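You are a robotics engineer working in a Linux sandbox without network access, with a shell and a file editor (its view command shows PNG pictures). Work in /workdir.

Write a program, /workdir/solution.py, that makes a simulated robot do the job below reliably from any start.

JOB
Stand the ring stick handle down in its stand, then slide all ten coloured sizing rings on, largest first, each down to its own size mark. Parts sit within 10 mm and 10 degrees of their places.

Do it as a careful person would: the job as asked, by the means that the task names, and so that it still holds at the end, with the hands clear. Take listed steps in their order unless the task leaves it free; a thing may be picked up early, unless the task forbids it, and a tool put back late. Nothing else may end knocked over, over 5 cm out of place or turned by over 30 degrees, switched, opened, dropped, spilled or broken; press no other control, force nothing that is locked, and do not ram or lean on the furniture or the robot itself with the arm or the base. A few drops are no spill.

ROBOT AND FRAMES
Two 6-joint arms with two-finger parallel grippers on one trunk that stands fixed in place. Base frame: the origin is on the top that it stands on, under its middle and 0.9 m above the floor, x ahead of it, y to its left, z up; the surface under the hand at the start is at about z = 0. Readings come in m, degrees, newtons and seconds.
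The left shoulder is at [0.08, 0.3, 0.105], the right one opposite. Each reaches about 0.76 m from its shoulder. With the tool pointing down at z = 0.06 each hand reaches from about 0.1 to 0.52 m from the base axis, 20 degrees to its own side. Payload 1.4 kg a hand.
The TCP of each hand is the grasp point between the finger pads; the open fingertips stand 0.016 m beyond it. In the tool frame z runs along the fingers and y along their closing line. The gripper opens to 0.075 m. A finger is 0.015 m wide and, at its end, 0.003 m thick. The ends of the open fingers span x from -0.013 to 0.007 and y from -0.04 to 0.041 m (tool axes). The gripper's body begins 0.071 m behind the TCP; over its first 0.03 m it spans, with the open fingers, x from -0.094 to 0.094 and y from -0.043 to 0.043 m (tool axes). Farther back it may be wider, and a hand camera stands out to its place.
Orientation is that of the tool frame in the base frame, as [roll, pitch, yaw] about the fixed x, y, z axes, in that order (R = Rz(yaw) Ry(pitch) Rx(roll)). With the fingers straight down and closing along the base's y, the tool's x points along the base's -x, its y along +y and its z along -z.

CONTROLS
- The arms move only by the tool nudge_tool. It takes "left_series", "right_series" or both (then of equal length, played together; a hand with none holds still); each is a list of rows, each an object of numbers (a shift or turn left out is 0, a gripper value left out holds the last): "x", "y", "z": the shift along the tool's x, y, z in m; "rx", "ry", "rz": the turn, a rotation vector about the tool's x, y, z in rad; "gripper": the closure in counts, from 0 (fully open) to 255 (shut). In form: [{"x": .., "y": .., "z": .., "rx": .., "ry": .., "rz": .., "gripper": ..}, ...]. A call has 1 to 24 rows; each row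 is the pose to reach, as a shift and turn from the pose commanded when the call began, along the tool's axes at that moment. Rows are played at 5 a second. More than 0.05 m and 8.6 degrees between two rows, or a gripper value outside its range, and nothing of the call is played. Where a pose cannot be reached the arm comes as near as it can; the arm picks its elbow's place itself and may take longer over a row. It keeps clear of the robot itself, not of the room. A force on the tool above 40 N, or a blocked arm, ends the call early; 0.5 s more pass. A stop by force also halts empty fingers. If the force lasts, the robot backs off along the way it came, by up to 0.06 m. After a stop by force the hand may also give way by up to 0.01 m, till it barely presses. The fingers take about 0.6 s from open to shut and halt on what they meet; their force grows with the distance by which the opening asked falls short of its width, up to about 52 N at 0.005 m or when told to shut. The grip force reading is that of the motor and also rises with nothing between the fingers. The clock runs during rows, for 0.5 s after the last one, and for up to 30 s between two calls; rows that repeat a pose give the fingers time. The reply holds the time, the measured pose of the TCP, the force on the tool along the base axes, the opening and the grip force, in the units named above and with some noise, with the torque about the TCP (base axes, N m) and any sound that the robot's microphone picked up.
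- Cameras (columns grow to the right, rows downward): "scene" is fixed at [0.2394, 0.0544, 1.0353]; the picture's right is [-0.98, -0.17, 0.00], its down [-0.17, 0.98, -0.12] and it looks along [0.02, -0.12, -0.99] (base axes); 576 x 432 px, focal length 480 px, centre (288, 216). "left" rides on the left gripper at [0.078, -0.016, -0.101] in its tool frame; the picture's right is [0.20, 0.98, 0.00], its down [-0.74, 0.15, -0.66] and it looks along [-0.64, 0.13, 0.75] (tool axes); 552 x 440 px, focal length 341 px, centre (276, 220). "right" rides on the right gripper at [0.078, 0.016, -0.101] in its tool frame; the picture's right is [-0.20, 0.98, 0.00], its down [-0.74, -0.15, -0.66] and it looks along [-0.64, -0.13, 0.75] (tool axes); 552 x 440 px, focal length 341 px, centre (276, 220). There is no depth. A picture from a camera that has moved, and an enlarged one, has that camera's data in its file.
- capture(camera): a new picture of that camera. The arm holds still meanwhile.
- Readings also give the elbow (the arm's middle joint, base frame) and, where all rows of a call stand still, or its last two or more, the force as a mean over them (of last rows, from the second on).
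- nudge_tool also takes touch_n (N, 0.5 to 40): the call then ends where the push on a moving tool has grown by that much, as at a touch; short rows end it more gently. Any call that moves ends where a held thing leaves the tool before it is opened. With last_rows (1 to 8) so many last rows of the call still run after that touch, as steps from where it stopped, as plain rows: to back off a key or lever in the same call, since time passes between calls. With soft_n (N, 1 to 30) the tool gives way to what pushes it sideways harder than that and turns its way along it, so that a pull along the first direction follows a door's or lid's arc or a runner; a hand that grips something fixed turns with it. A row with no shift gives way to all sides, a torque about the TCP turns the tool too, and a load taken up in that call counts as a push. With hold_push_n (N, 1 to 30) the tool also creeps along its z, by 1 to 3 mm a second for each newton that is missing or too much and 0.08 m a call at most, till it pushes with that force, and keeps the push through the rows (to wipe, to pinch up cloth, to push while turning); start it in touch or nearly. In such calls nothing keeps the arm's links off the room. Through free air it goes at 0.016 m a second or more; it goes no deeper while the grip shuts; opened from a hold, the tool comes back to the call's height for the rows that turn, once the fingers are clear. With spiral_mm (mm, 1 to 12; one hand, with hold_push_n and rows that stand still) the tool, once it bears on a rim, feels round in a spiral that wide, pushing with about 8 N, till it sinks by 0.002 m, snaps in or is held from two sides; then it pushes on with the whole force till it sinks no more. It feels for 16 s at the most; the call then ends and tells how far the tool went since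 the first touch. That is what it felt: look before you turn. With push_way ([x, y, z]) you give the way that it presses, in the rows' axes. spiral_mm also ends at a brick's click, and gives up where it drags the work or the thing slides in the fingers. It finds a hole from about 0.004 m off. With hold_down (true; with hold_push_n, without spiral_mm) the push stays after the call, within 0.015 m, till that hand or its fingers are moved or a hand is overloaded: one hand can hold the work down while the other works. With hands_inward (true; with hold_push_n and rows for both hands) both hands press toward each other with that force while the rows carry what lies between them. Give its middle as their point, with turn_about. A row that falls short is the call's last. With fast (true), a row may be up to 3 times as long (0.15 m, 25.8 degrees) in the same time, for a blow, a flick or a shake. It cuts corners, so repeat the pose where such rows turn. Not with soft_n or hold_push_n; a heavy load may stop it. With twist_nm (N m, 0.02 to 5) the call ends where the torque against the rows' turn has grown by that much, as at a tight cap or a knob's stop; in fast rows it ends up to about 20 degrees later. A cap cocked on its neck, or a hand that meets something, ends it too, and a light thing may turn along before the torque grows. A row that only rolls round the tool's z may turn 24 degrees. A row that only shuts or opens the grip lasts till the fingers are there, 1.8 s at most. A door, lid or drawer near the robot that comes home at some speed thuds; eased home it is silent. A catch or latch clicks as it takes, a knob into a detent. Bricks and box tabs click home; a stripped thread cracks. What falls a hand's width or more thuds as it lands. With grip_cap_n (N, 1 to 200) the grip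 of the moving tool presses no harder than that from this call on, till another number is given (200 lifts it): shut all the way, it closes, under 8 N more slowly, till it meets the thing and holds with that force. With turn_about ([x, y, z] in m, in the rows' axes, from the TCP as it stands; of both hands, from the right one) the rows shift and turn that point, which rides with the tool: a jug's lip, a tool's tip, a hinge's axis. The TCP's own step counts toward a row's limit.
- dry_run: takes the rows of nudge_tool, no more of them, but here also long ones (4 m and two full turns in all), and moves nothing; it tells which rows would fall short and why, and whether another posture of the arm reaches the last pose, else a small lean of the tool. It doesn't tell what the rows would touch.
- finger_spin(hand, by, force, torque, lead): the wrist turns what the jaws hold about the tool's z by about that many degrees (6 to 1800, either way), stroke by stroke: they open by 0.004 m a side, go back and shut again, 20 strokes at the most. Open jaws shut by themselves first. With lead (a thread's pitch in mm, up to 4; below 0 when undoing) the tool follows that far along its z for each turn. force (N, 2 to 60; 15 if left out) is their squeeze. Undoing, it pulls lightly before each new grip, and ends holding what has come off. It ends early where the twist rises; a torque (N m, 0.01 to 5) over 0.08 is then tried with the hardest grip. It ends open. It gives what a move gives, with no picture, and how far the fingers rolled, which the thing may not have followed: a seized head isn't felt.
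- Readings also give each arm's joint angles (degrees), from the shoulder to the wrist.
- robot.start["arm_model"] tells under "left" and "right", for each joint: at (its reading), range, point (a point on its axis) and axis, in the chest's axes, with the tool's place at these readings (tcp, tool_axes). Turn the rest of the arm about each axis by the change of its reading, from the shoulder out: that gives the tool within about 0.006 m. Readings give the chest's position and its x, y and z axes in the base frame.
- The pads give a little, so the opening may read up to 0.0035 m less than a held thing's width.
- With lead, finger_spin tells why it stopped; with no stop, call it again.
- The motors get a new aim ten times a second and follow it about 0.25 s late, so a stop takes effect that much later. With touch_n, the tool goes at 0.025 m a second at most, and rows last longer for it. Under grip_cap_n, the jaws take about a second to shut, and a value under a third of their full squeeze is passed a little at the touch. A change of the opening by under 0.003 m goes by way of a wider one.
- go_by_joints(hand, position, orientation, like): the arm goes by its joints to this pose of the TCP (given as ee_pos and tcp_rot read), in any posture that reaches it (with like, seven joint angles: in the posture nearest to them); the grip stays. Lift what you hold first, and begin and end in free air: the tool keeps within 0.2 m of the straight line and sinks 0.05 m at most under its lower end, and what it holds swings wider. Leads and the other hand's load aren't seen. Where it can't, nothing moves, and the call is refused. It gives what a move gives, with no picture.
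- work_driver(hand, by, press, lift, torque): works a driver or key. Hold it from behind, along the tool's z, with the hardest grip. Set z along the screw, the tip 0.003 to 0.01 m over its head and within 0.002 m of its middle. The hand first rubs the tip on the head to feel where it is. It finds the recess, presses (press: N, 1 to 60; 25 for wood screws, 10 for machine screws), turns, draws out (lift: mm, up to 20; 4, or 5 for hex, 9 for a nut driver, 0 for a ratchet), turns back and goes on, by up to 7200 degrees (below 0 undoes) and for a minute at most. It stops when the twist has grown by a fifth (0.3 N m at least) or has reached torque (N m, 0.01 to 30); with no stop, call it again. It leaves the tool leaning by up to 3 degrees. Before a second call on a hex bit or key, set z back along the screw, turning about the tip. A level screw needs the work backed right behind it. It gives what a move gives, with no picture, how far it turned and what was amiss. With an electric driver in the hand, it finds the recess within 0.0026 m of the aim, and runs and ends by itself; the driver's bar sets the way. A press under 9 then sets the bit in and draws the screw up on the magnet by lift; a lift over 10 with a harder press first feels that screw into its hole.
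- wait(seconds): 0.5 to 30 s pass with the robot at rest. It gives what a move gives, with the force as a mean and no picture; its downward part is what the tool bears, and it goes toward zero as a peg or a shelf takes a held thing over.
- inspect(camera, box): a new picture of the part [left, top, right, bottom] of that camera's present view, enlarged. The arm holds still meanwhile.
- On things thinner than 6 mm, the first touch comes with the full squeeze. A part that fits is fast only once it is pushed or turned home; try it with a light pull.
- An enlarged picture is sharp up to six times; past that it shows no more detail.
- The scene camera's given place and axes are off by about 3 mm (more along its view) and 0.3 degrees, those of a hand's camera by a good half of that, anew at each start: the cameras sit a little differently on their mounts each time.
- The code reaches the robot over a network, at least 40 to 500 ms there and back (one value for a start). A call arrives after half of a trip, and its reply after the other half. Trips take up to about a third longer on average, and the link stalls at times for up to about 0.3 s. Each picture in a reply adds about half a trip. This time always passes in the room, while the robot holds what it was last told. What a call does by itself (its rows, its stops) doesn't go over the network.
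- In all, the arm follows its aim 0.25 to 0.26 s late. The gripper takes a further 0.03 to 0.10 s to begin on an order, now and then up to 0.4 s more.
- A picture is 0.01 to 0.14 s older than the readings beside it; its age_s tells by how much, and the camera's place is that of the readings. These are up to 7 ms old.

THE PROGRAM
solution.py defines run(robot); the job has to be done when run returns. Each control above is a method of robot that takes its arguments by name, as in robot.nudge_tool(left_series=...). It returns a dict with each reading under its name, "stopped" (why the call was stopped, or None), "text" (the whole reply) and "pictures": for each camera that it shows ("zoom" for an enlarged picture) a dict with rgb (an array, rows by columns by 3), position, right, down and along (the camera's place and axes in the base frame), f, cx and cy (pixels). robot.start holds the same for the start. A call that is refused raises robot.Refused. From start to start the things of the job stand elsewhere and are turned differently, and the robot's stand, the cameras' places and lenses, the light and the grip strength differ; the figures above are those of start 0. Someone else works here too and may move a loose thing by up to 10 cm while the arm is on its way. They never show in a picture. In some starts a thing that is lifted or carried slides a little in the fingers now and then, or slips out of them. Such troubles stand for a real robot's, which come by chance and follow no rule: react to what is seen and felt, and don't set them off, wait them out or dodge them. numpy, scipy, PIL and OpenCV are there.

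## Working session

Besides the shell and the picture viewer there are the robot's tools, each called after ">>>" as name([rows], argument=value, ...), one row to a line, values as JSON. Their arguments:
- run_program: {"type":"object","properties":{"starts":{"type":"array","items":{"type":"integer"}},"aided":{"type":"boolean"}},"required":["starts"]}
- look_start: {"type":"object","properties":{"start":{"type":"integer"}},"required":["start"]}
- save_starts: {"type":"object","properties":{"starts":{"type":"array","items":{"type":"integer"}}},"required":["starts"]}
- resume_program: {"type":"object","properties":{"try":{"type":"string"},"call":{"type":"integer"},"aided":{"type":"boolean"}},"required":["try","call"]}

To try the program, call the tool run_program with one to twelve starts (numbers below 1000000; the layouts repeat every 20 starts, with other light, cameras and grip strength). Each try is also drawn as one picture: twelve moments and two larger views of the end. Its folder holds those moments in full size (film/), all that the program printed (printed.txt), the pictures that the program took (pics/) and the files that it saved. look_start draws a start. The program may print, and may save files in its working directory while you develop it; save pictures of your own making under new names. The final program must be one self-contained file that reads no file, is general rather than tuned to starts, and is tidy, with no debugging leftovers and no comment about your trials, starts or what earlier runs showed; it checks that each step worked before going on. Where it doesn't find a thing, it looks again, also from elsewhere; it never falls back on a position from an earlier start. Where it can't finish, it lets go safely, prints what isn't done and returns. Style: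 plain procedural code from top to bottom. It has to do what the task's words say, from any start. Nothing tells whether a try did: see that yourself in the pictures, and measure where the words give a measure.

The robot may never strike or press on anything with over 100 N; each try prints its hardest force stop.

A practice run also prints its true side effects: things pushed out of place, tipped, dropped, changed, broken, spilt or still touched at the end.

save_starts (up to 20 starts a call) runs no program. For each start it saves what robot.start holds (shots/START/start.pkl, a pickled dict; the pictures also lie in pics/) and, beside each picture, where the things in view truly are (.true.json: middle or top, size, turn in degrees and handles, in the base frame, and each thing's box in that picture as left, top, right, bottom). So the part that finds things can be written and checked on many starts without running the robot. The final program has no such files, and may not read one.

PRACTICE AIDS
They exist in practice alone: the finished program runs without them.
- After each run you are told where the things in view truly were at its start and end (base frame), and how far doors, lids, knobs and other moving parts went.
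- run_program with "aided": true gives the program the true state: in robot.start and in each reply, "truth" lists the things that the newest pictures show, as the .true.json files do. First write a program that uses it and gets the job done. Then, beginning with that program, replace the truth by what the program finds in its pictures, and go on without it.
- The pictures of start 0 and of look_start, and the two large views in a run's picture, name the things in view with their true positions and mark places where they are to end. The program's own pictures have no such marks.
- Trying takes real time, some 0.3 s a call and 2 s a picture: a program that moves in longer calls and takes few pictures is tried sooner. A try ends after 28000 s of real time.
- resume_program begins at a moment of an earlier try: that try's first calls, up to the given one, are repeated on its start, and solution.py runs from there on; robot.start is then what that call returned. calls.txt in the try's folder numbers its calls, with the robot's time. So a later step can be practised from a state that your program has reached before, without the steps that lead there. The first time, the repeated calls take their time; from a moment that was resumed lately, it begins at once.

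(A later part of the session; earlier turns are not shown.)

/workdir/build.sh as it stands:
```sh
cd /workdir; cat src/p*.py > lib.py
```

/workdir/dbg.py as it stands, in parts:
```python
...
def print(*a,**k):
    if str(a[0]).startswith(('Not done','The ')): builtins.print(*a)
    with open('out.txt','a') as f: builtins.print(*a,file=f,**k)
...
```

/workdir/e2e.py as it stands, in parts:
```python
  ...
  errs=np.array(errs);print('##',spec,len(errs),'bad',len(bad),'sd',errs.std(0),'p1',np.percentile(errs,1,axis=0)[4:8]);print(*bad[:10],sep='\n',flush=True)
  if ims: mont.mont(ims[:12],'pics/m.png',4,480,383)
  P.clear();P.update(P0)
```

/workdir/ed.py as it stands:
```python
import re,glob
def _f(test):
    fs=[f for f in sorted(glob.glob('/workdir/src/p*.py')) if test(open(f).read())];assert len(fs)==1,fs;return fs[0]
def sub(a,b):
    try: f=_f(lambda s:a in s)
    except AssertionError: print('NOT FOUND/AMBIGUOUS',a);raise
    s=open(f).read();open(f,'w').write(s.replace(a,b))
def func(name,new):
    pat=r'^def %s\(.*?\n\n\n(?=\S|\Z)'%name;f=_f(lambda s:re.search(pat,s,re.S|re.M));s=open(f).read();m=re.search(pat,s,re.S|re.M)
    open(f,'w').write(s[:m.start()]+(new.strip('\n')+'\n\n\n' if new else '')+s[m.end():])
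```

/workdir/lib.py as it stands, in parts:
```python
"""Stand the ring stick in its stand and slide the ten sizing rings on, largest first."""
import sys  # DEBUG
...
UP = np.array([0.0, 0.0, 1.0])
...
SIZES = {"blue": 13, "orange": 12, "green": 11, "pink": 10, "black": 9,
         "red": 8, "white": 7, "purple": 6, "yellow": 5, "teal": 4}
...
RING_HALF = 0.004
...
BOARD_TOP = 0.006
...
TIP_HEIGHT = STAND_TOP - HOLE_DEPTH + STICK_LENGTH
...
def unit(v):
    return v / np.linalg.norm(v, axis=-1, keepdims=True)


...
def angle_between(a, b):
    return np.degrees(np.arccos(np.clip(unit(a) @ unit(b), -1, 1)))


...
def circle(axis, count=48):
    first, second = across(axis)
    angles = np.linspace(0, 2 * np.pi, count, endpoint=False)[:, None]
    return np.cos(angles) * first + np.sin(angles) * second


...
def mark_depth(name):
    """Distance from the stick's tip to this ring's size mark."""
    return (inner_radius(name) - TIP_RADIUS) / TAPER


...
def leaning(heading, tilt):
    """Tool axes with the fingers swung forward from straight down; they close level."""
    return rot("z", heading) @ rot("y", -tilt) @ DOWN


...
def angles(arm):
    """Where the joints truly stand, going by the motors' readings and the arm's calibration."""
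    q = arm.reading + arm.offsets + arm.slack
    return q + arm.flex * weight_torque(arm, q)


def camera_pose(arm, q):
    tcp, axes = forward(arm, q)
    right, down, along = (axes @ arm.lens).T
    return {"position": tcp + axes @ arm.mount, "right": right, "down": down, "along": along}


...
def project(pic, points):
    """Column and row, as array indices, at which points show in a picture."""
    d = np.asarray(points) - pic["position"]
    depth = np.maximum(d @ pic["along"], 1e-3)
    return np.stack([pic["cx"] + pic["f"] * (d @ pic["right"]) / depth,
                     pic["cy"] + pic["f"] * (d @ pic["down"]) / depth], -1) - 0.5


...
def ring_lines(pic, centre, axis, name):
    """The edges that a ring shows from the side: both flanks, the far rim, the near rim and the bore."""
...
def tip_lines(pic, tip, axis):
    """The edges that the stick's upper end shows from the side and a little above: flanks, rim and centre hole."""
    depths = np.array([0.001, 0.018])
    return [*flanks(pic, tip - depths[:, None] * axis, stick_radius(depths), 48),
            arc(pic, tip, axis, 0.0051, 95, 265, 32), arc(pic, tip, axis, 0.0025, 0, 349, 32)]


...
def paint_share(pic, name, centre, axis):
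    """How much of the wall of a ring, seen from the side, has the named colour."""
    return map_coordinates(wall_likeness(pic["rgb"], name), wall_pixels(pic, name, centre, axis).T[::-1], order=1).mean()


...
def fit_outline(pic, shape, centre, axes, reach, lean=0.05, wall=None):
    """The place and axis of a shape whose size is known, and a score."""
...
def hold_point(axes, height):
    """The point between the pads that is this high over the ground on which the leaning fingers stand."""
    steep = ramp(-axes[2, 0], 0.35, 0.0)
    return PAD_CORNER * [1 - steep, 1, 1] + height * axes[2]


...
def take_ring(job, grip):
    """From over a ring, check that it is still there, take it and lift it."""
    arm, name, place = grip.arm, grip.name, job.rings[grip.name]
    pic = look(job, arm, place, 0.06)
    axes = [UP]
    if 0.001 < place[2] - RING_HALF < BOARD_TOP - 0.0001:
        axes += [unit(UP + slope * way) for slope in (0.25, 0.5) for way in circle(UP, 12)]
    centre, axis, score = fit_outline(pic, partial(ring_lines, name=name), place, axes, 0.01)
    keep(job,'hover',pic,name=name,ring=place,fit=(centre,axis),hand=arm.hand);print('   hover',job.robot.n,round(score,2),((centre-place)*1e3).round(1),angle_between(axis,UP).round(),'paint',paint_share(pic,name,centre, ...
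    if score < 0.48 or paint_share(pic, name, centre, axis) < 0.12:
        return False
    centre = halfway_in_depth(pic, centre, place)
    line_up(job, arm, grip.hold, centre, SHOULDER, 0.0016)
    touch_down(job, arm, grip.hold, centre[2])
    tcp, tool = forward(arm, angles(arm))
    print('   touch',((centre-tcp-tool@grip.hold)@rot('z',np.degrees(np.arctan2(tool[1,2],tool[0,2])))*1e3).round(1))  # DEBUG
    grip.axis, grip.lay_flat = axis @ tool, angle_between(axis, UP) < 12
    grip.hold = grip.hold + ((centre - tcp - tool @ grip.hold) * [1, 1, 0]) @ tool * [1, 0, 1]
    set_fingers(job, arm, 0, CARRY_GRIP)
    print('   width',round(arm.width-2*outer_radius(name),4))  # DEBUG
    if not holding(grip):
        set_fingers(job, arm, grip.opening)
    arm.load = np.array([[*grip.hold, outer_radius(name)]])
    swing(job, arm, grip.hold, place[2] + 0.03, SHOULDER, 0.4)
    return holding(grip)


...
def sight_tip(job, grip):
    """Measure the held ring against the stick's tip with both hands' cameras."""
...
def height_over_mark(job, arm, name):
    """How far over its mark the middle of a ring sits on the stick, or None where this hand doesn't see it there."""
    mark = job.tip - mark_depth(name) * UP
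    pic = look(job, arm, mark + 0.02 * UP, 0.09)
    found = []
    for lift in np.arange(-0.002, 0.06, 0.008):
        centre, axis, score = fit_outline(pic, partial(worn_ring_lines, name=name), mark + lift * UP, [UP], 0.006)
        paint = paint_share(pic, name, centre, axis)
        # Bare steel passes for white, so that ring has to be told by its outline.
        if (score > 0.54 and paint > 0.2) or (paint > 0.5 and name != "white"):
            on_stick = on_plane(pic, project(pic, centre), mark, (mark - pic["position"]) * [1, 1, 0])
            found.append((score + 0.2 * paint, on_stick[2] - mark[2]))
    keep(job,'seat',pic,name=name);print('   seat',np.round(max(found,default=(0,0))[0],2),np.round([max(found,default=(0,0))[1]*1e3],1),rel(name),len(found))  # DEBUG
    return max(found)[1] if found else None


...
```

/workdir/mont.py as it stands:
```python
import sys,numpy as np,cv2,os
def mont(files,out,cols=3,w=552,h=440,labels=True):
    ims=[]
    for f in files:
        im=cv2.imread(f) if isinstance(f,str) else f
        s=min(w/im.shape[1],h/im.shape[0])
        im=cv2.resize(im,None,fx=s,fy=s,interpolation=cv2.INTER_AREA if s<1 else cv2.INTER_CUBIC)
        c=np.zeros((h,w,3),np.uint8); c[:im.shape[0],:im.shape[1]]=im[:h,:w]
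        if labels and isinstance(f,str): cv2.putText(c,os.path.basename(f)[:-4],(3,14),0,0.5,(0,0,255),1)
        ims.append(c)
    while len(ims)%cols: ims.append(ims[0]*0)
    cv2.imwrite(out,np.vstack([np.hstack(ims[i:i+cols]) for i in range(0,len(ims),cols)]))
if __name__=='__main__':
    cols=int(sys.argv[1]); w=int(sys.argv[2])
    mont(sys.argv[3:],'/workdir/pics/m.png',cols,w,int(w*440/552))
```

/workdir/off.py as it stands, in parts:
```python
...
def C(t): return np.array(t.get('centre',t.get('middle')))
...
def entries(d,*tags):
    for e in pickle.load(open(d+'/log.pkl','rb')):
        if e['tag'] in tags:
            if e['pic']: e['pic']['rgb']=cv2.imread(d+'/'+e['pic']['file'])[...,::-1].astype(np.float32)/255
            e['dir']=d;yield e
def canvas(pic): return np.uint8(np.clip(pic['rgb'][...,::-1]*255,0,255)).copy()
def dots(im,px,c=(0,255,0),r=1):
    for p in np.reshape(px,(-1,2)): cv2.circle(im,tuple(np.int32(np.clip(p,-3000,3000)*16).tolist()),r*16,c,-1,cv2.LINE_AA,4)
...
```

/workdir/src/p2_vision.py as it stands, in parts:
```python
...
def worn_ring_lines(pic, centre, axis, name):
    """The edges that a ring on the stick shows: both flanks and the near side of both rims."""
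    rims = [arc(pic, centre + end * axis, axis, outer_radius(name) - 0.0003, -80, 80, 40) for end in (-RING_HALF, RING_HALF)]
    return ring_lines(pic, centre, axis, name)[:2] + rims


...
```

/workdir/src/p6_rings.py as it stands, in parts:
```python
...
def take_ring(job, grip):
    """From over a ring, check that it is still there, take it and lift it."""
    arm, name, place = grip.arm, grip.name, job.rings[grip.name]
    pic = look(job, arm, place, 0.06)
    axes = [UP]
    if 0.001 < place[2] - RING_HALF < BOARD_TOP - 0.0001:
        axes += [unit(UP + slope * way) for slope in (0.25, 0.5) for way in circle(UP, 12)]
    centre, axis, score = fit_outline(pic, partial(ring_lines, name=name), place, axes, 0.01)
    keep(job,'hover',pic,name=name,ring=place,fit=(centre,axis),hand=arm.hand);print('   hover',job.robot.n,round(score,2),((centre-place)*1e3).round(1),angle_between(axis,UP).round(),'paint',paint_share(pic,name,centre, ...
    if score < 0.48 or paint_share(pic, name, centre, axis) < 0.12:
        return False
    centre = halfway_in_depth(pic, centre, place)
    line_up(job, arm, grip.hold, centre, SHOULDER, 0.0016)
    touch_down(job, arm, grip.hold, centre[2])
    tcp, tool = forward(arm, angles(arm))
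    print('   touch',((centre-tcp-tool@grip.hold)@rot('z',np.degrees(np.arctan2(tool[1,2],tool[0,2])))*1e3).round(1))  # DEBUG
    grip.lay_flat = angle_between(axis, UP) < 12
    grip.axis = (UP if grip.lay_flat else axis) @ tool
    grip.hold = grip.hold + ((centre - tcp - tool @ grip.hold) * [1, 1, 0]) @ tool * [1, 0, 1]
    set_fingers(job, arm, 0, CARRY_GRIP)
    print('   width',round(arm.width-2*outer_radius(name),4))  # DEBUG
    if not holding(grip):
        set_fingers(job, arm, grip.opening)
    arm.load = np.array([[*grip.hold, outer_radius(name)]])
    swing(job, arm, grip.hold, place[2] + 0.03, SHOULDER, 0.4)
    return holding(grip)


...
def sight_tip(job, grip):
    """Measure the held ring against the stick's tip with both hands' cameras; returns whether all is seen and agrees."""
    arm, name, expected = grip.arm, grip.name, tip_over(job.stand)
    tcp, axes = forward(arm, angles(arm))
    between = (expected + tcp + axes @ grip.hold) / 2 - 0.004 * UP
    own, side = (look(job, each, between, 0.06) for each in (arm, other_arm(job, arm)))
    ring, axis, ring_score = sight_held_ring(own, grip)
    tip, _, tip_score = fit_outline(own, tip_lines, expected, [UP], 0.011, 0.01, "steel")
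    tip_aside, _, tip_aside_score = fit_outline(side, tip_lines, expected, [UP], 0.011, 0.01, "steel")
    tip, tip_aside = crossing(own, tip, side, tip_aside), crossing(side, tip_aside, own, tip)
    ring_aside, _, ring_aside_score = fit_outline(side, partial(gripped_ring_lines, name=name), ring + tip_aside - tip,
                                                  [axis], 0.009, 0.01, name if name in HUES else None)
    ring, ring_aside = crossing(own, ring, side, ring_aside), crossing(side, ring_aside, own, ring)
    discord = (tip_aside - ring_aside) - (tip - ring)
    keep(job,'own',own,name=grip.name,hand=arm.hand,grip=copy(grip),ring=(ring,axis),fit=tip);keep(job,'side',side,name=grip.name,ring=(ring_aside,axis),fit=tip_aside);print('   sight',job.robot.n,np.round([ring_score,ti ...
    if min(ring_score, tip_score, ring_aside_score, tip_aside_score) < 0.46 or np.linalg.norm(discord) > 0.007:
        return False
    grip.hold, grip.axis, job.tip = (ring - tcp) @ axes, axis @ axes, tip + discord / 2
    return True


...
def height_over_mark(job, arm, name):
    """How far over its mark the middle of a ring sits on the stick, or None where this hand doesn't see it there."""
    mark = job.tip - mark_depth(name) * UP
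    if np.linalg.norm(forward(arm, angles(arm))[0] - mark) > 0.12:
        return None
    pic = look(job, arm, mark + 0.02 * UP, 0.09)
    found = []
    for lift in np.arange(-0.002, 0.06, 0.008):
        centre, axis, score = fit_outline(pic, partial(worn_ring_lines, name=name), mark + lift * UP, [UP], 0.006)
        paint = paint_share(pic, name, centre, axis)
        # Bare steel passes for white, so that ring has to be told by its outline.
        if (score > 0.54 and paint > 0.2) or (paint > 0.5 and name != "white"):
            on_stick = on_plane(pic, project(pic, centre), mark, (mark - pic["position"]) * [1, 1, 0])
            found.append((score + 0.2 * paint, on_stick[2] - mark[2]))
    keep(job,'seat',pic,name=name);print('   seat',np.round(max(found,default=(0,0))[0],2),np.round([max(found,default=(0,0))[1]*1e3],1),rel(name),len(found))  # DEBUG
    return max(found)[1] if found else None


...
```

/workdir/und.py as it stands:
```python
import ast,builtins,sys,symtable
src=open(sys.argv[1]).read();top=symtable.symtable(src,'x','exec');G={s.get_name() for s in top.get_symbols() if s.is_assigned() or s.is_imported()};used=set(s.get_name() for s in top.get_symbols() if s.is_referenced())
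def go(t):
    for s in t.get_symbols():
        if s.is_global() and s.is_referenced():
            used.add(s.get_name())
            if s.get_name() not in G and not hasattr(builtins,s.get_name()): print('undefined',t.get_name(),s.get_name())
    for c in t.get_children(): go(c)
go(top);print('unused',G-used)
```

```bash
cd /workdir && python3 - <<'E'
from ed import *
sub("[axis], 0.009, 0.01, name if","[axis], 0.011, 0.01, name if")
sub("place, axes, 0.01)","place, axes, 0.01, wall=name)")
sub("mark + lift * UP, [UP], 0.006)","mark + lift * UP, [UP], 0.006, wall=name)")
E
sh build.sh; cat > reg.py <<'E'
from off import *
import lib,sys
lib.print=lambda *a,**k:None;lib.keep=lambda *a,**k:None;lib.rel=lambda n:'';lib.TRUTH={}
what=sys.argv[1];dirs=[d for p in sys.argv[2:] for d in sorted(glob.glob(p)) if glob.glob(d+'/*_own.png')];ims=[]
if what=='hover':
  S=[]
  for d in dirs:
    for e in entries(d,'hover'):
        p,n,pl=e['pic'],e['name'],e['ring'];axes=[UP]
        if 0.001 < pl[2] - RING_HALF < BOARD_TOP - 0.0001: axes += [unit(UP + slope * way) for slope in (0.25, 0.5) for way in circle(UP, 12)]
        c,a,s=fit_outline(p,partial(ring_lines,name=n),pl,axes,.01,wall=n);pa=paint_share(p,n,c,a)
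        c2,a2,s2=fit_outline(p,partial(ring_lines,name=n),pl+.024*unit(p['right']*[1,1,0]),[UP],.01,wall=n)
        T=e['truth'].get(n+' sizing ring');off=np.linalg.norm(C(T)-pl)*1e3 if T else -1
        r=[s,pa,np.linalg.norm(project(p,c)-project(p,e['fit'][0]))/7,angle_between(a,UP),T.get('tilt',0) if T else -1,off,s2,paint_share(p,n,c2,a2)]
        if off<15:S.append(r)
        if s<.57 or pa<.4 or r[2]>1 or off>15 or r[3]>7: print(d,e['n'],n,np.round(r,2))
  print(np.percentile(S,[0,5,50,95,100],axis=0))
if what=='seat':
  S=[]
  for d in dirs:
    for e in entries(d,'seat'):
        p,n=e['pic'],e['name'];lib.look=lambda *a:p;job=SimpleNamespace(tip=e['tip']);arm=min(e['arms'],key=lambda a:np.linalg.norm(camera_pose(a,angles(a))['position']-p['position']))
        h=height_over_mark(job,arm,n);T=e['truth'].get(n+' sizing ring');t=(C(T)[2]-TIP_HEIGHT+mark_depth(n)) if T else .004
        N=list(SIZES);k=N.index(n)+1;h2=height_over_mark(job,arm,N[k]) if k<10 else None
        if h is None or abs(h-t)>.003 or h2 is not None: print(d,e['n'],n,h,t,h2)
        else: S.append((h-t)*1e3)
  print(len(S),np.mean(S),np.std(S))
if what=='stick':
  for d in dirs:
    o=[]
    for e in list(entries(d,'handle','collar'))[:9]:
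        p=e['pic'];arm=min(e['arms'],key=lambda a:np.linalg.norm(camera_pose(a,angles(a))['position']-p['position']))
        if e['tag']=='collar':
            t,ax=e['stick'];end=t+.29*ax;f=lambda sh:fit_outline(p,partial(handle_lines,side=arm.side),end+sh,[ax],.008,.01)
            r=f(0);print(d,'collar',round(r[2],2),(r[0]-end)*1e3,[round(f(s)[2],2) for s in(.025*ax,-.025*ax,.03*np.cross(ax,UP))])
        else:
            end,way,hole=e['fit'];reach=.008
            r=max([fit_outline(p,partial(handle_lines,side=arm.side),e['end']+s*way,[way],reach,.02) for s in np.linspace(-1,2,4)*reach],key=itemgetter(2))
            h=fit_outline(dict(p,rgb=3*p['rgb']),partial(mouth_lines,side=arm.side),e['hole'],[UP],reach,.01)
            o.append('%.2f/%.1f %.2f/%.1f'%(r[2],np.linalg.norm(project(p,r[0])-project(p,end)),h[2],np.linalg.norm(project(p,h[0])-project(p,hole))))
    print('  ',' | '.join(o))
if what=='sight':
  errs=[]
  for d in dirs:
    E=list(entries(d,'own','side'))
    for e,o in zip(E,E[1:]):
        if e['tag']!='own' or o['tag']!='side' or not o['truth']: continue
        g=copy(e['grip']);g.arm=[a for a in e['arms'] if a.hand==e['hand']][0];g.axis=leaning(0,g.tilt)[2];g.hold=(g.hold+hold_point(leaning(0,g.tilt),RING_HALF))/2
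        lib.look=lambda j,a,*r:e['pic'] if a.hand==e['hand'] else o['pic']
        K=[];lib.keep=lambda j,t,p,**k:K.append((p,k));L=[];lib.print=lambda *a:L.append(a)
        job=SimpleNamespace(arms=e['arms'],stand=e['stand'],tip=e['tip'],robot=SimpleNamespace(n=e['n']))
        ok=sight_tip(job,g);T=o['truth'];tr=C(T[g.name+' sizing ring'])-C(T['ring stick'])-.145*UP
        er=L[-1][3]-tr*1e3
        if ok: errs.append([*er,L[-1][-1],*L[-1][2]])
        if not ok or abs(er[:2]).max()>1.6 or abs(er[2])>2.5:
            print(d,e['n'],g.name,ok,er,L[-1][2],L[-1][-1])
            for (p,k),m in zip(K,(5,3)):
                im=canvas(p);dots(im,project(p,np.vstack(ring_lines(p,*k['ring'],g.name)[:m]))[::2]);dots(im,project(p,np.vstack(tip_lines(p,k['fit'],UP)))[::2],(255,0,0));cv2.putText(im,'%s %d'%(d[-2:],e['n']),(5,25),0,.8,(255,255,0),2);ims.append(im)
  print(len(errs),'\n',np.mean(errs,0),'\n',np.std(errs,0),'\n',np.percentile(errs,[0,2],axis=0))
  if ims: mont.mont(ims[:12],'pics/m.png',4,480,383)
E
export OMP_NUM_THREADS=1; ( (python3 reg.py hover 'runs/0*'; python3 reg.py seat 'runs/0*') > l1.txt 2>&1 & (python3 reg.py stick 'runs/0*'; python3 reg.py sight 'runs/0*') > l2.txt 2>&1; wait); cat l1.txt l2.txt
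```

```text
runs/018_start26 524 teal [0.79 0.33 0.01 1.17 0.   3.42 0.23 0.  ]
runs/019_start22 487 yellow [ 0.6   0.69  0.03 25.63 35.    1.19  0.19  0.  ]
runs/019_start34 229 green [ 0.69  0.9   0.09 24.8  24.    1.67  0.25  0.19]
runs/019_start34 528 purple [  0.42   0.62   8.6    5.95   1.   364.02   0.32   0.36]
runs/019_start34 608 purple [  0.38   0.61   7.53   7.23   1.   363.94   0.39   0.59]
runs/019_start34 688 purple [  0.44   0.63   4.02   3.24   1.   365.11   0.27   0.27]
runs/019_start34 775 purple [  0.47   0.6    3.72   1.14   1.   359.99   0.25   0.25]
runs/019_start34 862 purple [  0.44   0.59   3.96   2.94   1.   357.72   0.32   0.36]
runs/019_start34 949 purple [  0.37   0.45  14.72   4.47   1.   354.19   0.35   0.56]
runs/019_start34 1028 purple [  0.33   0.39  12.44   4.02   1.   354.7    0.33   0.58]
runs/019_start34 1108 purple [  0.5    0.56   2.81   3.35   1.   353.95   0.3    0.38]
runs/019_start34 1188 purple [  0.35   0.62   6.47   2.52   1.   354.31   0.33   0.58]
runs/020_start42 537 yellow [ 0.62  0.72  0.01 24.3  35.    0.79  0.28  0.23]
runs/020_start54 227 green [ 0.63  0.85  0.19 24.62 24.    2.54  0.22  0.15]
[[ 0.599  0.33   0.     0.087  0.     0.459  0.125  0.   ]
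 [ 0.645  0.508  0.003  0.234  0.     0.786  0.173  0.   ]
 [ 0.723  0.811  0.024  0.882  0.     1.679  0.228  0.189]
 [ 0.79   0.972  0.155  2.256  0.     3.418  0.318  0.342]
 [ 0.794  0.992  0.195 25.63  35.     4.834  0.542  0.463]]
runs/018_start3 487 white 0.009510058108753605 0.006326666666666689 None
runs/019_start34 445 purple -0.0003345697853348595 0.004779999999999979 None
runs/019_start34 447 purple -0.00012745349187348598 0.004779999999999979 None
runs/019_start7 443 orange 0.0020463713055154376 0.0050600000000000644 None
runs/020_start54 184 blue 0.000543655617926686 0.0036066666666667024 None
runs/020_start54 380 red 0.00032215953060171776 0.0038733333333333397 None
78 -0.8532793893169484 1.0701002058016762
runs/018_start26 collar 0.81 [-1.529  1.084  1.243] [np.float64(0.34), np.float64(0.43), np.float64(0.26)]
Traceback (most recent call last):
  File "/workdir/reg.py", line 37, in <module>
    end,way,hole=e['fit'];reach=.008
                 ~^^^^^^^
KeyError: 'fit'
runs/018_start26 181 blue True [-0.3 -0.5  2.8] [0.74 0.85 0.82 0.64] 0.3
runs/019_start22 516 yellow False [ 0.4  1.2 -0. ] [0.61 0.89 0.44 0.65] 3.3
runs/020_start42 212 orange True [-2.6 -2.  -0.8] [0.79 0.66 0.64 0.81] 1.3
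runs/020_start42 304 green False [-1.   0.  -0.9] [0.68 0.45 0.78 0.75] -0.2
211 
 [-0.004 -0.067 -0.157 -0.234  0.702  0.763  0.824  0.713] 
 [0.505 0.536 0.632 1.185 0.053 0.08  0.079 0.067] 
 [[-2.6   -2.    -1.7   -3.8    0.48   0.54   0.56   0.54 ]
 [-0.9   -1.    -1.4   -2.     0.56   0.59   0.57   0.572]]
```

```bash
cd /workdir && python3 - <<'E'
from ed import *
sub("score < 0.48 or paint_share(pic, name, centre, axis) < 0.12","score < 0.52 or paint_share(pic, name, centre, axis) < 0.12")
sub("(score + 0.2 * paint,","(score + 0.7 * paint,")
s=open('reg.py').read()
s=s.replace("end,way,hole=e['fit'];","end,way,hole=e.get('fit',(e['end'],e['way'],e['hole']));")
s=s.replace("print(d,e['n'],n,h,t,h2)","print(d,e['n'],n,h,t,h2);ims.append(canvas(p));[dots(ims[-1],project(p,np.vstack(worn_ring_lines(p,e['tip']+(x-mark_depth(n))*UP,UP,n)))[::3],c) for x,c in((h or 0,(0,0,255)),(t,(0,255,0)))];mont.mont(ims[:12],'pics/m.png',4,480,383)")
open('reg.py','w').write(s)
E
sh build.sh;export OMP_NUM_THREADS=1; ( (python3 reg.py seat 'runs/0*') > l1.txt 2>&1 & (python3 reg.py stick 'runs/0*') > l2.txt 2>&1; wait); cat l1.txt l2.txt | sed 's/np.float64//g'
```

```text
runs/018_start3 487 white 0.009510058108753605 0.006326666666666689 None
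runs/019_start34 445 purple -0.0003345697853348595 0.004779999999999979 None
runs/019_start34 447 purple -0.00012745349187348598 0.004779999999999979 None
runs/019_start7 443 orange 0.0020463713055154376 0.0050600000000000644 None
runs/020_start54 184 blue 0.000543655617926686 0.0036066666666667024 None
runs/020_start54 380 red 0.00032215953060171776 0.0038733333333333397 None
78 -0.8538637146017993 1.0695082982065685
runs/018_start26 collar 0.81 [-1.529  1.084  1.243] [(0.34), (0.43), (0.26)]
Traceback (most recent call last):
  File "/workdir/reg.py", line 37, in <module>
    end,way,hole=e.get('fit',(e['end'],e['way'],e['hole']));reach=.008
                                                ~^^^^^^^^
KeyError: 'hole'
```

View /workdir/pics/m.png

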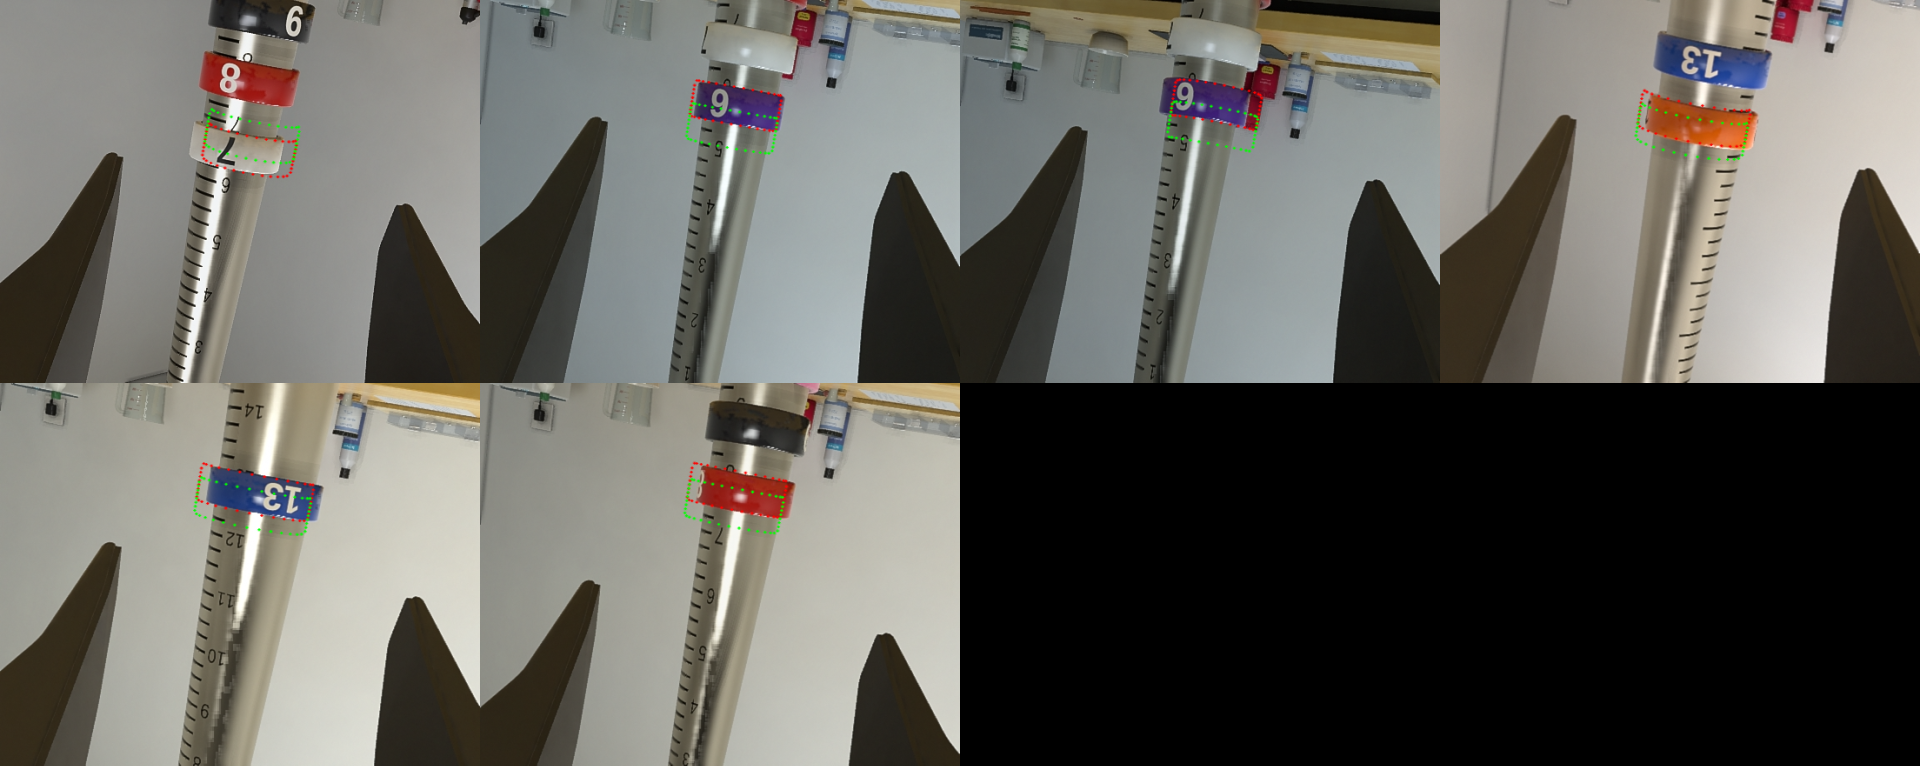

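```bash
cd /workdir && sed -i "s/        else:\$/        elif 'hole' in e:/" reg.py && grep -n "elif 'hole'" reg.py; OMP_NUM_THREADS=1 python3 reg.py stick 'runs/0*' | sed 's/np.float64//g'; cat lib.py dbg.py > solution.py; python3 und.py solution.py
```

```text
36:        elif 'hole' in e:
runs/018_start26 collar 0.81 [-1.529  1.084  1.243] [(0.34), (0.43), (0.26)]
   
runs/018_start3 collar 0.74 [-3.323 -0.89   1.571] [(0.23), (0.37), (0.22)]
   
runs/019_start22 collar 0.76 [-0.881 -1.38  -2.8  ] [(0.22), (0.44), (0.21)]
   0.78/2.7 0.56/22.6 | 0.79/2.3 0.58/10.7 | 0.79/2.2 0.60/9.2 | 0.79/2.0 0.64/5.1 | 0.80/7.4 0.66/12.6 | 0.80/1.7 0.49/9.1 | 0.80/10.7 0.61/17.4 | 0.82/1.8 0.60/2.9
runs/019_start3 collar 0.75 [-3.745 -0.868  1.423] [(0.45), (0.4), (0.2)]
   0.79/5.0 0.65/20.0 | 0.79/1.1 0.71/8.5 | 0.79/0.8 0.71/6.9 | 0.80/0.7 0.68/3.0
runs/019_start34 collar 0.78 [-1.515  0.312 -0.172] [(0.25), (0.58), (0.24)]
   0.77/2.2 0.64/9.9 | 0.78/1.9 0.67/5.4 | 0.77/1.4 0.62/7.0 | 0.77/1.3 0.62/6.3
runs/019_start7 collar 0.79 [-2.4    0.599 -2.139] [(0.25), (0.53), (0.32)]
   0.78/4.0 0.70/18.8 | 0.77/2.3 0.71/4.1 | 0.77/2.0 0.70/5.2 | 0.77/2.0 0.67/8.4 | 0.77/2.0 0.52/15.4 | 0.77/2.5 0.64/15.0 | 0.79/2.1 0.69/4.2 | 0.77/2.0 0.63/4.8
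runs/020_start42 collar 0.67 [-3.71  -2.321 -1.54 ] [(0.23), (0.42), (0.18)]
   0.79/0.1 0.73/0.1 | 0.78/0.2 0.76/0.1 | 0.79/0.1 0.76/0.1 | 0.78/0.4 0.77/0.0
runs/020_start54 collar 0.73 [-2.811  2.121 -0.922] [(0.27), (0.52), (0.15)]
   0.74/1.6 0.53/4.1 | 0.74/0.6 0.60/0.3
unused {'GRIP2'}
```

>>> run_program(starts=[48,49,50,51,52,53], aided=true)

```text
start 48: the program ran to its end; ended at 1238 s after 620 calls; force stops 0; side effects: none; picture: runs/022_start48/film.png
truly, at the start (base frame, m): ring stick stand middle [0.309, 0.027, 0.03], turned 129.0 degrees; ring stick middle [0.437, -0.086, 0.01], turned 90.0 degrees; black sizing ring middle [0.289, 0.127, 0.004], turned 15.0 degrees; blue sizing ring middle [0.201, -0.146, 0.01], turned -67.0 degrees; purple sizing ring middle [0.407, 0.071, 0.004], turned -107.0 degrees; green sizing ring middle [0.409, 0.013, 0.004], turned -109.0 degrees; teal sizing ring middle [0.264, 0.202, 0.004], turned -112.0 degrees; white sizing ring middle [0.19, -0.059, 0.004], turned 123.0 degrees; orange sizing ring middle [0.307, -0.197, 0.004], turned -148.0 degrees; yellow sizing ring middle [0.268, -0.312, 0.004], turned 47.0 degrees; red sizing ring middle [0.373, -0.135, 0.004], turned 22.0 degrees; pink sizing ring middle [0.359, -0.198, 0.004], turned -112.0 degrees; brass wire spool middle [0.452, 0.32, 0.011], turned -90.0 degrees; wire nippers handle middle [0.505, 0.226, 0.007], turned to 20.0 degrees (shut 20.0, open 0.0); wrapped bead ring middle [0.405, 0.437, 0.004], turned -90.0 degrees; wire tail middle [0.431, 0.428, 0.0], turned -90.0 degrees
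truly, at the end (base frame, m): ring stick stand middle [0.35, -0.017, 0.03], turned 128.0 degrees; ring stick middle [0.35, -0.016, 0.157], turned -115.0 degrees; black sizing ring middle [0.35, -0.016, 0.18], turned -2.0 degrees; blue sizing ring middle [0.35, -0.016, 0.128], turned -40.0 degrees; purple sizing ring middle [0.35, -0.016, 0.22], turned -122.0 degrees; green sizing ring middle [0.35, -0.017, 0.152], turned -32.0 degrees; teal sizing ring middle [0.35, -0.017, 0.249], turned -137.0 degrees; white sizing ring middle [0.35, -0.016, 0.206], turned 148.0 degrees; orange sizing ring middle [0.35, -0.017, 0.138], turned -122.0 degrees; yellow sizing ring middle [0.35, -0.017, 0.234], turned -92.0 degrees; red sizing ring middle [0.35, -0.016, 0.194], turned 43.0 degrees; pink sizing ring middle [0.35, -0.016, 0.167], turned -92.0 degrees; steel bench block middle [0.28, 0.45, 0.01], turned -82.0 degrees; rawhide mallet middle [0.213, 0.641, 0.019], turned 86.0 degrees; bench brush middle [0.291, -0.662, 0.008], turned 5.0 degrees; ring size board middle [0.176, -0.215, 0.003], turned -90.0 degrees
truly, parts that move: wire nippers handle turns from 20 (shut) to 0 (open) degrees: 20 at the start, 20 to 20 on the way, 20 at the end; chain-nose pliers handle turns from 34 (shut) to 0 (open) degrees: 34 at the start, 34 to 34 on the way, 34 at the end; green ring box lid turns from 0 (shut) to 95 (open) degrees: -0 at the start, -0 to -0 on the way, -0 at the end

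start 49: the program ran to its end; ended at 1132 s after 507 calls; force stops 0; side effects: none; picture: runs/022_start49/film.png
truly, at the start (base frame, m): ring stick stand middle [0.364, -0.022, 0.03], turned -175.0 degrees; ring stick middle [0.487, -0.236, 0.01], turned 90.0 degrees; black sizing ring middle [0.324, -0.17, 0.004], turned 149.0 degrees; blue sizing ring middle [0.337, 0.082, 0.004], turned -29.0 degrees; purple sizing ring middle [0.219, -0.197, 0.004], turned 2.0 degrees; green sizing ring middle [0.44, -0.383, 0.004], turned -155.0 degrees; teal sizing ring middle [0.208, 0.083, 0.01], turned -76.0 degrees; white sizing ring middle [0.446, -0.02, 0.004], turned -46.0 degrees; orange sizing ring middle [0.348, -0.312, 0.004], turned -80.0 degrees; yellow sizing ring middle [0.405, -0.187, 0.004], turned -23.0 degrees; red sizing ring middle [0.263, -0.202, 0.004], turned -53.0 degrees; pink sizing ring middle [0.38, -0.487, 0.004], turned -153.0 degrees; wrapped bead ring middle [0.455, 0.287, 0.004], turned -90.0 degrees; steel bench block middle [0.33, 0.3, 0.01], turned -82.0 degrees; wire tail middle [0.481, 0.278, 0.0], turned -90.0 degrees; green ring box lid middle [0.42, 0.44, 0.032], turned to -0.0 degrees (shut 0.0, open 95.0)
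truly, at the end (base frame, m): ring stick stand middle [0.364, -0.022, 0.03], turned -175.0 degrees; ring stick middle [0.364, -0.022, 0.157], turned -119.0 degrees; black sizing ring middle [0.364, -0.022, 0.181], turned 158.0 degrees; blue sizing ring middle [0.364, -0.022, 0.124], turned -37.0 degrees; purple sizing ring middle [0.364, -0.022, 0.219], turned 23.0 degrees; green sizing ring middle [0.364, -0.022, 0.151], turned -97.0 degrees; teal sizing ring middle [0.365, -0.022, 0.248], turned -97.0 degrees; white sizing ring middle [0.364, -0.022, 0.207], turned -7.0 degrees; orange sizing ring middle [0.365, -0.022, 0.138], turned -37.0 degrees; yellow sizing ring middle [0.364, -0.022, 0.234], turned -7.0 degrees; red sizing ring middle [0.364, -0.022, 0.193], turned -37.0 degrees; pink sizing ring middle [0.364, -0.022, 0.166], turned -82.0 degrees; ring size board middle [0.226, -0.365, 0.003], turned -90.0 degrees
truly, parts that move: green ring box lid turns from 0 (shut) to 95 (open) degrees: -0 at the start, -0 to -0 on the way, -0 at the end; wire nippers handle turns from 20 (shut) to 0 (open) degrees: 20 at the start, 20 to 20 on the way, 20 at the end; chain-nose pliers handle turns from 34 (shut) to 0 (open) degrees: 34 at the start, 34 to 34 on the way, 34 at the end

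start 50: the program ran to its end; ended at 1069 s after 522 calls; force stops 0; side effects: none; picture: runs/022_start50/film.png
truly, at the start (base frame, m): ring stick stand middle [0.395, -0.109, 0.03], turned 104.0 degrees; ring stick middle [0.437, 0.064, 0.01], turned 90.0 degrees; black sizing ring middle [0.466, 0.156, 0.004], turned -72.0 degrees; blue sizing ring middle [0.281, 0.356, 0.004], turned 172.0 degrees; purple sizing ring middle [0.283, 0.211, 0.004], turned 6.0 degrees; green sizing ring middle [0.198, 0.257, 0.01], turned -11.0 degrees; teal sizing ring middle [0.266, 0.407, 0.004], turned -85.0 degrees; white sizing ring middle [0.403, 0.222, 0.004], turned 15.0 degrees; orange sizing ring middle [0.263, -0.238, 0.004], turned -178.0 degrees; yellow sizing ring middle [0.308, -0.003, 0.004], turned -108.0 degrees; red sizing ring middle [0.22, -0.187, 0.01], turned 127.0 degrees; pink sizing ring middle [0.158, 0.116, 0.01], turned -51.0 degrees; stone bead middle [0.457, 0.228, 0.003], turned -94.0 degrees; wire nippers handle middle [0.505, 0.376, 0.007], turned to 20.0 degrees (shut 20.0, open 0.0); wire nippers middle [0.525, 0.345, 0.007], turned -142.0 degrees; chain-nose pliers handle middle [0.534, -0.251, 0.005], turned to 34.0 degrees (shut 34.0, open 0.0)
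truly, at the end (base frame, m): ring stick stand middle [0.395, -0.109, 0.03], turned 104.0 degrees; ring stick middle [0.396, -0.109, 0.157], turned -129.0 degrees; black sizing ring middle [0.396, -0.109, 0.18], turned -91.0 degrees; blue sizing ring middle [0.396, -0.109, 0.124], turned 149.0 degrees; purple sizing ring middle [0.396, -0.109, 0.221], turned -31.0 degrees; green sizing ring middle [0.396, -0.109, 0.152], turned -61.0 degrees; teal sizing ring middle [0.396, -0.109, 0.248], turned 179.0 degrees; white sizing ring middle [0.396, -0.109, 0.206], turned -16.0 degrees; orange sizing ring middle [0.396, -0.109, 0.138], turned -136.0 degrees; yellow sizing ring middle [0.396, -0.109, 0.234], turned -136.0 degrees; red sizing ring middle [0.396, -0.109, 0.193], turned 74.0 degrees; pink sizing ring middle [0.396, -0.109, 0.165], turned -106.0 degrees; polishing cloth middle [0.294, -0.656, 0.009], its own corners [[0.23, -0.606, 0.005], [0.227, -0.688, 0.001], [0.375, -0.721, 0.001], [0.338, -0.571, 0.001]], 67% lying open; ring size board middle [0.182, 0.248, 0.003], turned -88.0 degrees
truly, parts that move: wire nippers handle turns from 20 (shut) to 0 (open) degrees: 20 at the start, 20 to 20 on the way, 20 at the end; chain-nose pliers handle turns from 34 (shut) to 0 (open) degrees: 34 at the start, 34 to 34 on the way, 34 at the end; green ring box lid turns from 0 (shut) to 95 (open) degrees: -0 at the start, -0 to -0 on the way, -0 at the end

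start 51: the program ran to its end; ended at 1157 s after 555 calls; force stops 0; side effects: none; picture: runs/022_start51/film.png
truly, at the start (base frame, m): ring stick stand middle [0.385, 0.271, 0.03], turned 8.0 degrees; ring stick middle [0.487, 0.064, 0.01], turned 90.0 degrees; black sizing ring middle [0.263, 0.36, 0.01], turned -121.0 degrees; blue sizing ring middle [0.449, 0.167, 0.004], turned -137.0 degrees; purple sizing ring middle [0.345, 0.121, 0.004], turned 145.0 degrees; green sizing ring middle [0.237, 0.27, 0.01], turned -82.0 degrees; teal sizing ring middle [0.367, -0.061, 0.004], turned -169.0 degrees; white sizing ring middle [0.415, -0.205, 0.004], turned -113.0 degrees; orange sizing ring middle [0.3, 0.049, 0.004], turned 90.0 degrees; red sizing ring middle [0.316, -0.005, 0.004], turned 115.0 degrees; pink sizing ring middle [0.22, 0.059, 0.01], turned 99.0 degrees; stone bead middle [0.507, 0.228, 0.003], turned -94.0 degrees; ring size board middle [0.251, 0.278, 0.003], turned -88.0 degrees; wire nippers handle middle [0.555, 0.376, 0.007], turned to 20.0 degrees (shut 20.0, open 0.0); wire nippers middle [0.575, 0.345, 0.007], turned -142.0 degrees; chain-nose pliers handle middle [0.584, -0.251, 0.005], turned to 34.0 degrees (shut 34.0, open 0.0)
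truly, at the end (base frame, m): ring stick stand middle [0.386, 0.271, 0.03], turned 8.0 degrees; ring stick middle [0.386, 0.271, 0.157], turned -160.0 degrees; black sizing ring middle [0.386, 0.271, 0.179], turned -168.0 degrees; blue sizing ring middle [0.386, 0.271, 0.125], turned -138.0 degrees; purple sizing ring middle [0.386, 0.271, 0.223], turned 166.0 degrees; green sizing ring middle [0.386, 0.271, 0.153], turned -33.0 degrees; teal sizing ring middle [0.386, 0.271, 0.248], turned -123.0 degrees; white sizing ring middle [0.386, 0.271, 0.206], turned -63.0 degrees; orange sizing ring middle [0.386, 0.271, 0.138], turned 132.0 degrees; yellow sizing ring middle [0.386, 0.271, 0.235], turned -108.0 degrees; red sizing ring middle [0.386, 0.271, 0.193], turned 162.0 degrees; pink sizing ring middle [0.386, 0.271, 0.167], turned 147.0 degrees; steel bench block middle [0.33, 0.6, 0.01], turned -82.0 degrees; ring size board middle [0.252, 0.278, 0.003], turned -88.0 degrees; polishing cloth middle [0.344, -0.656, 0.009], its own corners [[0.28, -0.606, 0.005], [0.277, -0.688, 0.001], [0.425, -0.721, 0.001], [0.388, -0.571, 0.001]], 67% lying open
truly, parts that move: wire nippers handle turns from 20 (shut) to 0 (open) degrees: 20 at the start, 20 to 20 on the way, 20 at the end; chain-nose pliers handle turns from 34 (shut) to 0 (open) degrees: 34 at the start, 34 to 34 on the way, 34 at the end

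start 52: the program ran to its end; ended at 1075 s after 508 calls; force stops 0; side effects: none; picture: runs/022_start52/film.png
truly, at the start (base frame, m): ring stick stand middle [0.346, -0.037, 0.03], turned -4.0 degrees; ring stick middle [0.487, -0.136, 0.01], turned 90.0 degrees; black sizing ring middle [0.248, -0.083, 0.01], turned 38.0 degrees; blue sizing ring middle [0.341, 0.2, 0.004], turned -40.0 degrees; purple sizing ring middle [0.348, 0.128, 0.004], turned 77.0 degrees; green sizing ring middle [0.352, -0.224, 0.004], turned -141.0 degrees; white sizing ring middle [0.415, -0.423, 0.004], turned 114.0 degrees; orange sizing ring middle [0.439, -0.305, 0.004], turned -30.0 degrees; yellow sizing ring middle [0.313, -0.142, 0.004], turned -150.0 degrees; red sizing ring middle [0.226, -0.234, 0.01], turned -20.0 degrees; pink sizing ring middle [0.388, -0.335, 0.004], turned 53.0 degrees; brass wire spool middle [0.502, 0.27, 0.011], turned -90.0 degrees; wrapped bead ring middle [0.455, 0.387, 0.004], turned -90.0 degrees; steel bench block middle [0.33, 0.4, 0.01], turned -82.0 degrees; brass wire middle [0.575, -0.28, 0.001]; wire nippers handle middle [0.555, 0.176, 0.007], turned to 20.0 degrees (shut 20.0, open 0.0)
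truly, at the end (base frame, m): ring stick stand middle [0.346, -0.037, 0.03], turned -4.0 degrees; ring stick middle [0.346, -0.037, 0.157], turned 8.0 degrees; black sizing ring middle [0.346, -0.037, 0.179], turned 30.0 degrees; blue sizing ring middle [0.346, -0.037, 0.125], turned -60.0 degrees; purple sizing ring middle [0.346, -0.037, 0.221], turned 60.0 degrees; green sizing ring middle [0.346, -0.037, 0.151], turned -120.0 degrees; teal sizing ring middle [0.346, -0.037, 0.249], turned -90.0 degrees; white sizing ring middle [0.346, -0.037, 0.207], turned -180.0 degrees; orange sizing ring middle [0.346, -0.037, 0.138], turned 15.0 degrees; yellow sizing ring middle [0.346, -0.037, 0.236], turned -136.0 degrees; red sizing ring middle [0.346, -0.037, 0.194], turned 0.0 degrees; pink sizing ring middle [0.346, -0.037, 0.166], turned 105.0 degrees; ring size board middle [0.211, -0.273, 0.003], turned -81.0 degrees; steel bench block middle [0.33, 0.4, 0.01], turned -82.0 degrees; green ring box lid middle [0.42, 0.54, 0.032], turned to -0.0 degrees (shut 0.0, open 95.0); bench brush middle [0.341, -0.712, 0.008], turned 5.0 degrees
truly, parts that move: wire nippers handle turns from 20 (shut) to 0 (open) degrees: 20 at the start, 20 to 20 on the way, 20 at the end; chain-nose pliers handle turns from 34 (shut) to 0 (open) degrees: 34 at the start, 34 to 34 on the way, 34 at the end; green ring box lid turns from 0 (shut) to 95 (open) degrees: -0 at the start, -0 to -0 on the way, -0 at the end

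start 53: the program ran to its end; ended at 1074 s after 500 calls; force stops 0; side effects: none; picture: runs/022_start53/film.png
truly, at the start (base frame, m): ring stick stand middle [0.338, 0.146, 0.03], turned -143.0 degrees; ring stick middle [0.437, 0.014, 0.01], turned 90.0 degrees; black sizing ring middle [0.19, 0.41, 0.004], turned -160.0 degrees; blue sizing ring middle [0.322, 0.4, 0.004], turned 52.0 degrees; purple sizing ring middle [0.215, 0.022, 0.007], turned -24.0 degrees; green sizing ring middle [0.368, 0.258, 0.004], turned 84.0 degrees; white sizing ring middle [0.453, -0.057, 0.004], turned 67.0 degrees; orange sizing ring middle [0.315, -0.046, 0.004], turned 142.0 degrees; yellow sizing ring middle [0.163, -0.148, 0.01], turned -56.0 degrees; red sizing ring middle [0.36, -0.066, 0.004], turned -91.0 degrees; pink sizing ring middle [0.203, 0.063, 0.004], turned 162.0 degrees; wire nippers handle middle [0.505, 0.326, 0.007], turned to 20.0 degrees (shut 20.0, open 0.0); stone bead middle [0.457, 0.178, 0.003], turned -94.0 degrees; brass wire spool middle [0.452, 0.42, 0.011], turned -90.0 degrees; wire nippers middle [0.525, 0.295, 0.007], turned -142.0 degrees; chain-nose pliers handle middle [0.534, -0.301, 0.005], turned to 34.0 degrees (shut 34.0, open 0.0)
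truly, at the end (base frame, m): ring stick stand middle [0.338, 0.146, 0.03], turned -143.0 degrees; ring stick middle [0.338, 0.146, 0.157], turned -68.0 degrees; black sizing ring middle [0.338, 0.147, 0.18], turned 105.0 degrees; blue sizing ring middle [0.338, 0.146, 0.126], turned 0.0 degrees; purple sizing ring middle [0.215, 0.022, 0.007], turned -24.0 degrees; green sizing ring middle [0.338, 0.146, 0.152], turned 60.0 degrees; white sizing ring middle [0.338, 0.146, 0.207], turned 75.0 degrees; orange sizing ring middle [0.338, 0.146, 0.139], turned 165.0 degrees; yellow sizing ring middle [0.163, -0.148, 0.01], turned -56.0 degrees; red sizing ring middle [0.338, 0.147, 0.193], turned -75.0 degrees; pink sizing ring middle [0.338, 0.146, 0.166], turned -165.0 degrees; steel bench block middle [0.28, 0.55, 0.01], turned -82.0 degrees; bench brush middle [0.291, -0.562, 0.008], turned 5.0 degrees; polishing cloth middle [0.294, -0.706, 0.009], its own corners [[0.23, -0.656, 0.005], [0.227, -0.738, 0.001], [0.375, -0.771, 0.001], [0.338, -0.621, 0.001]], 67% lying open; ring size board middle [0.176, 0.215, 0.003], turned -90.0 degrees; rawhide mallet middle [0.213, 0.741, 0.019], turned 86.0 degrees
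truly, parts that move: wire nippers handle turns from 20 (shut) to 0 (open) degrees: 20 at the start, 20 to 20 on the way, 20 at the end; chain-nose pliers handle turns from 34 (shut) to 0 (open) degrees: 34 at the start, 34 to 34 on the way, 34 at the end; green ring box lid turns from 0 (shut) to 95 (open) degrees: -0 at the start, -0 to -0 on the way, -0 at the end
Not done: these rings are not at their marks: purple, yellow, teal
```

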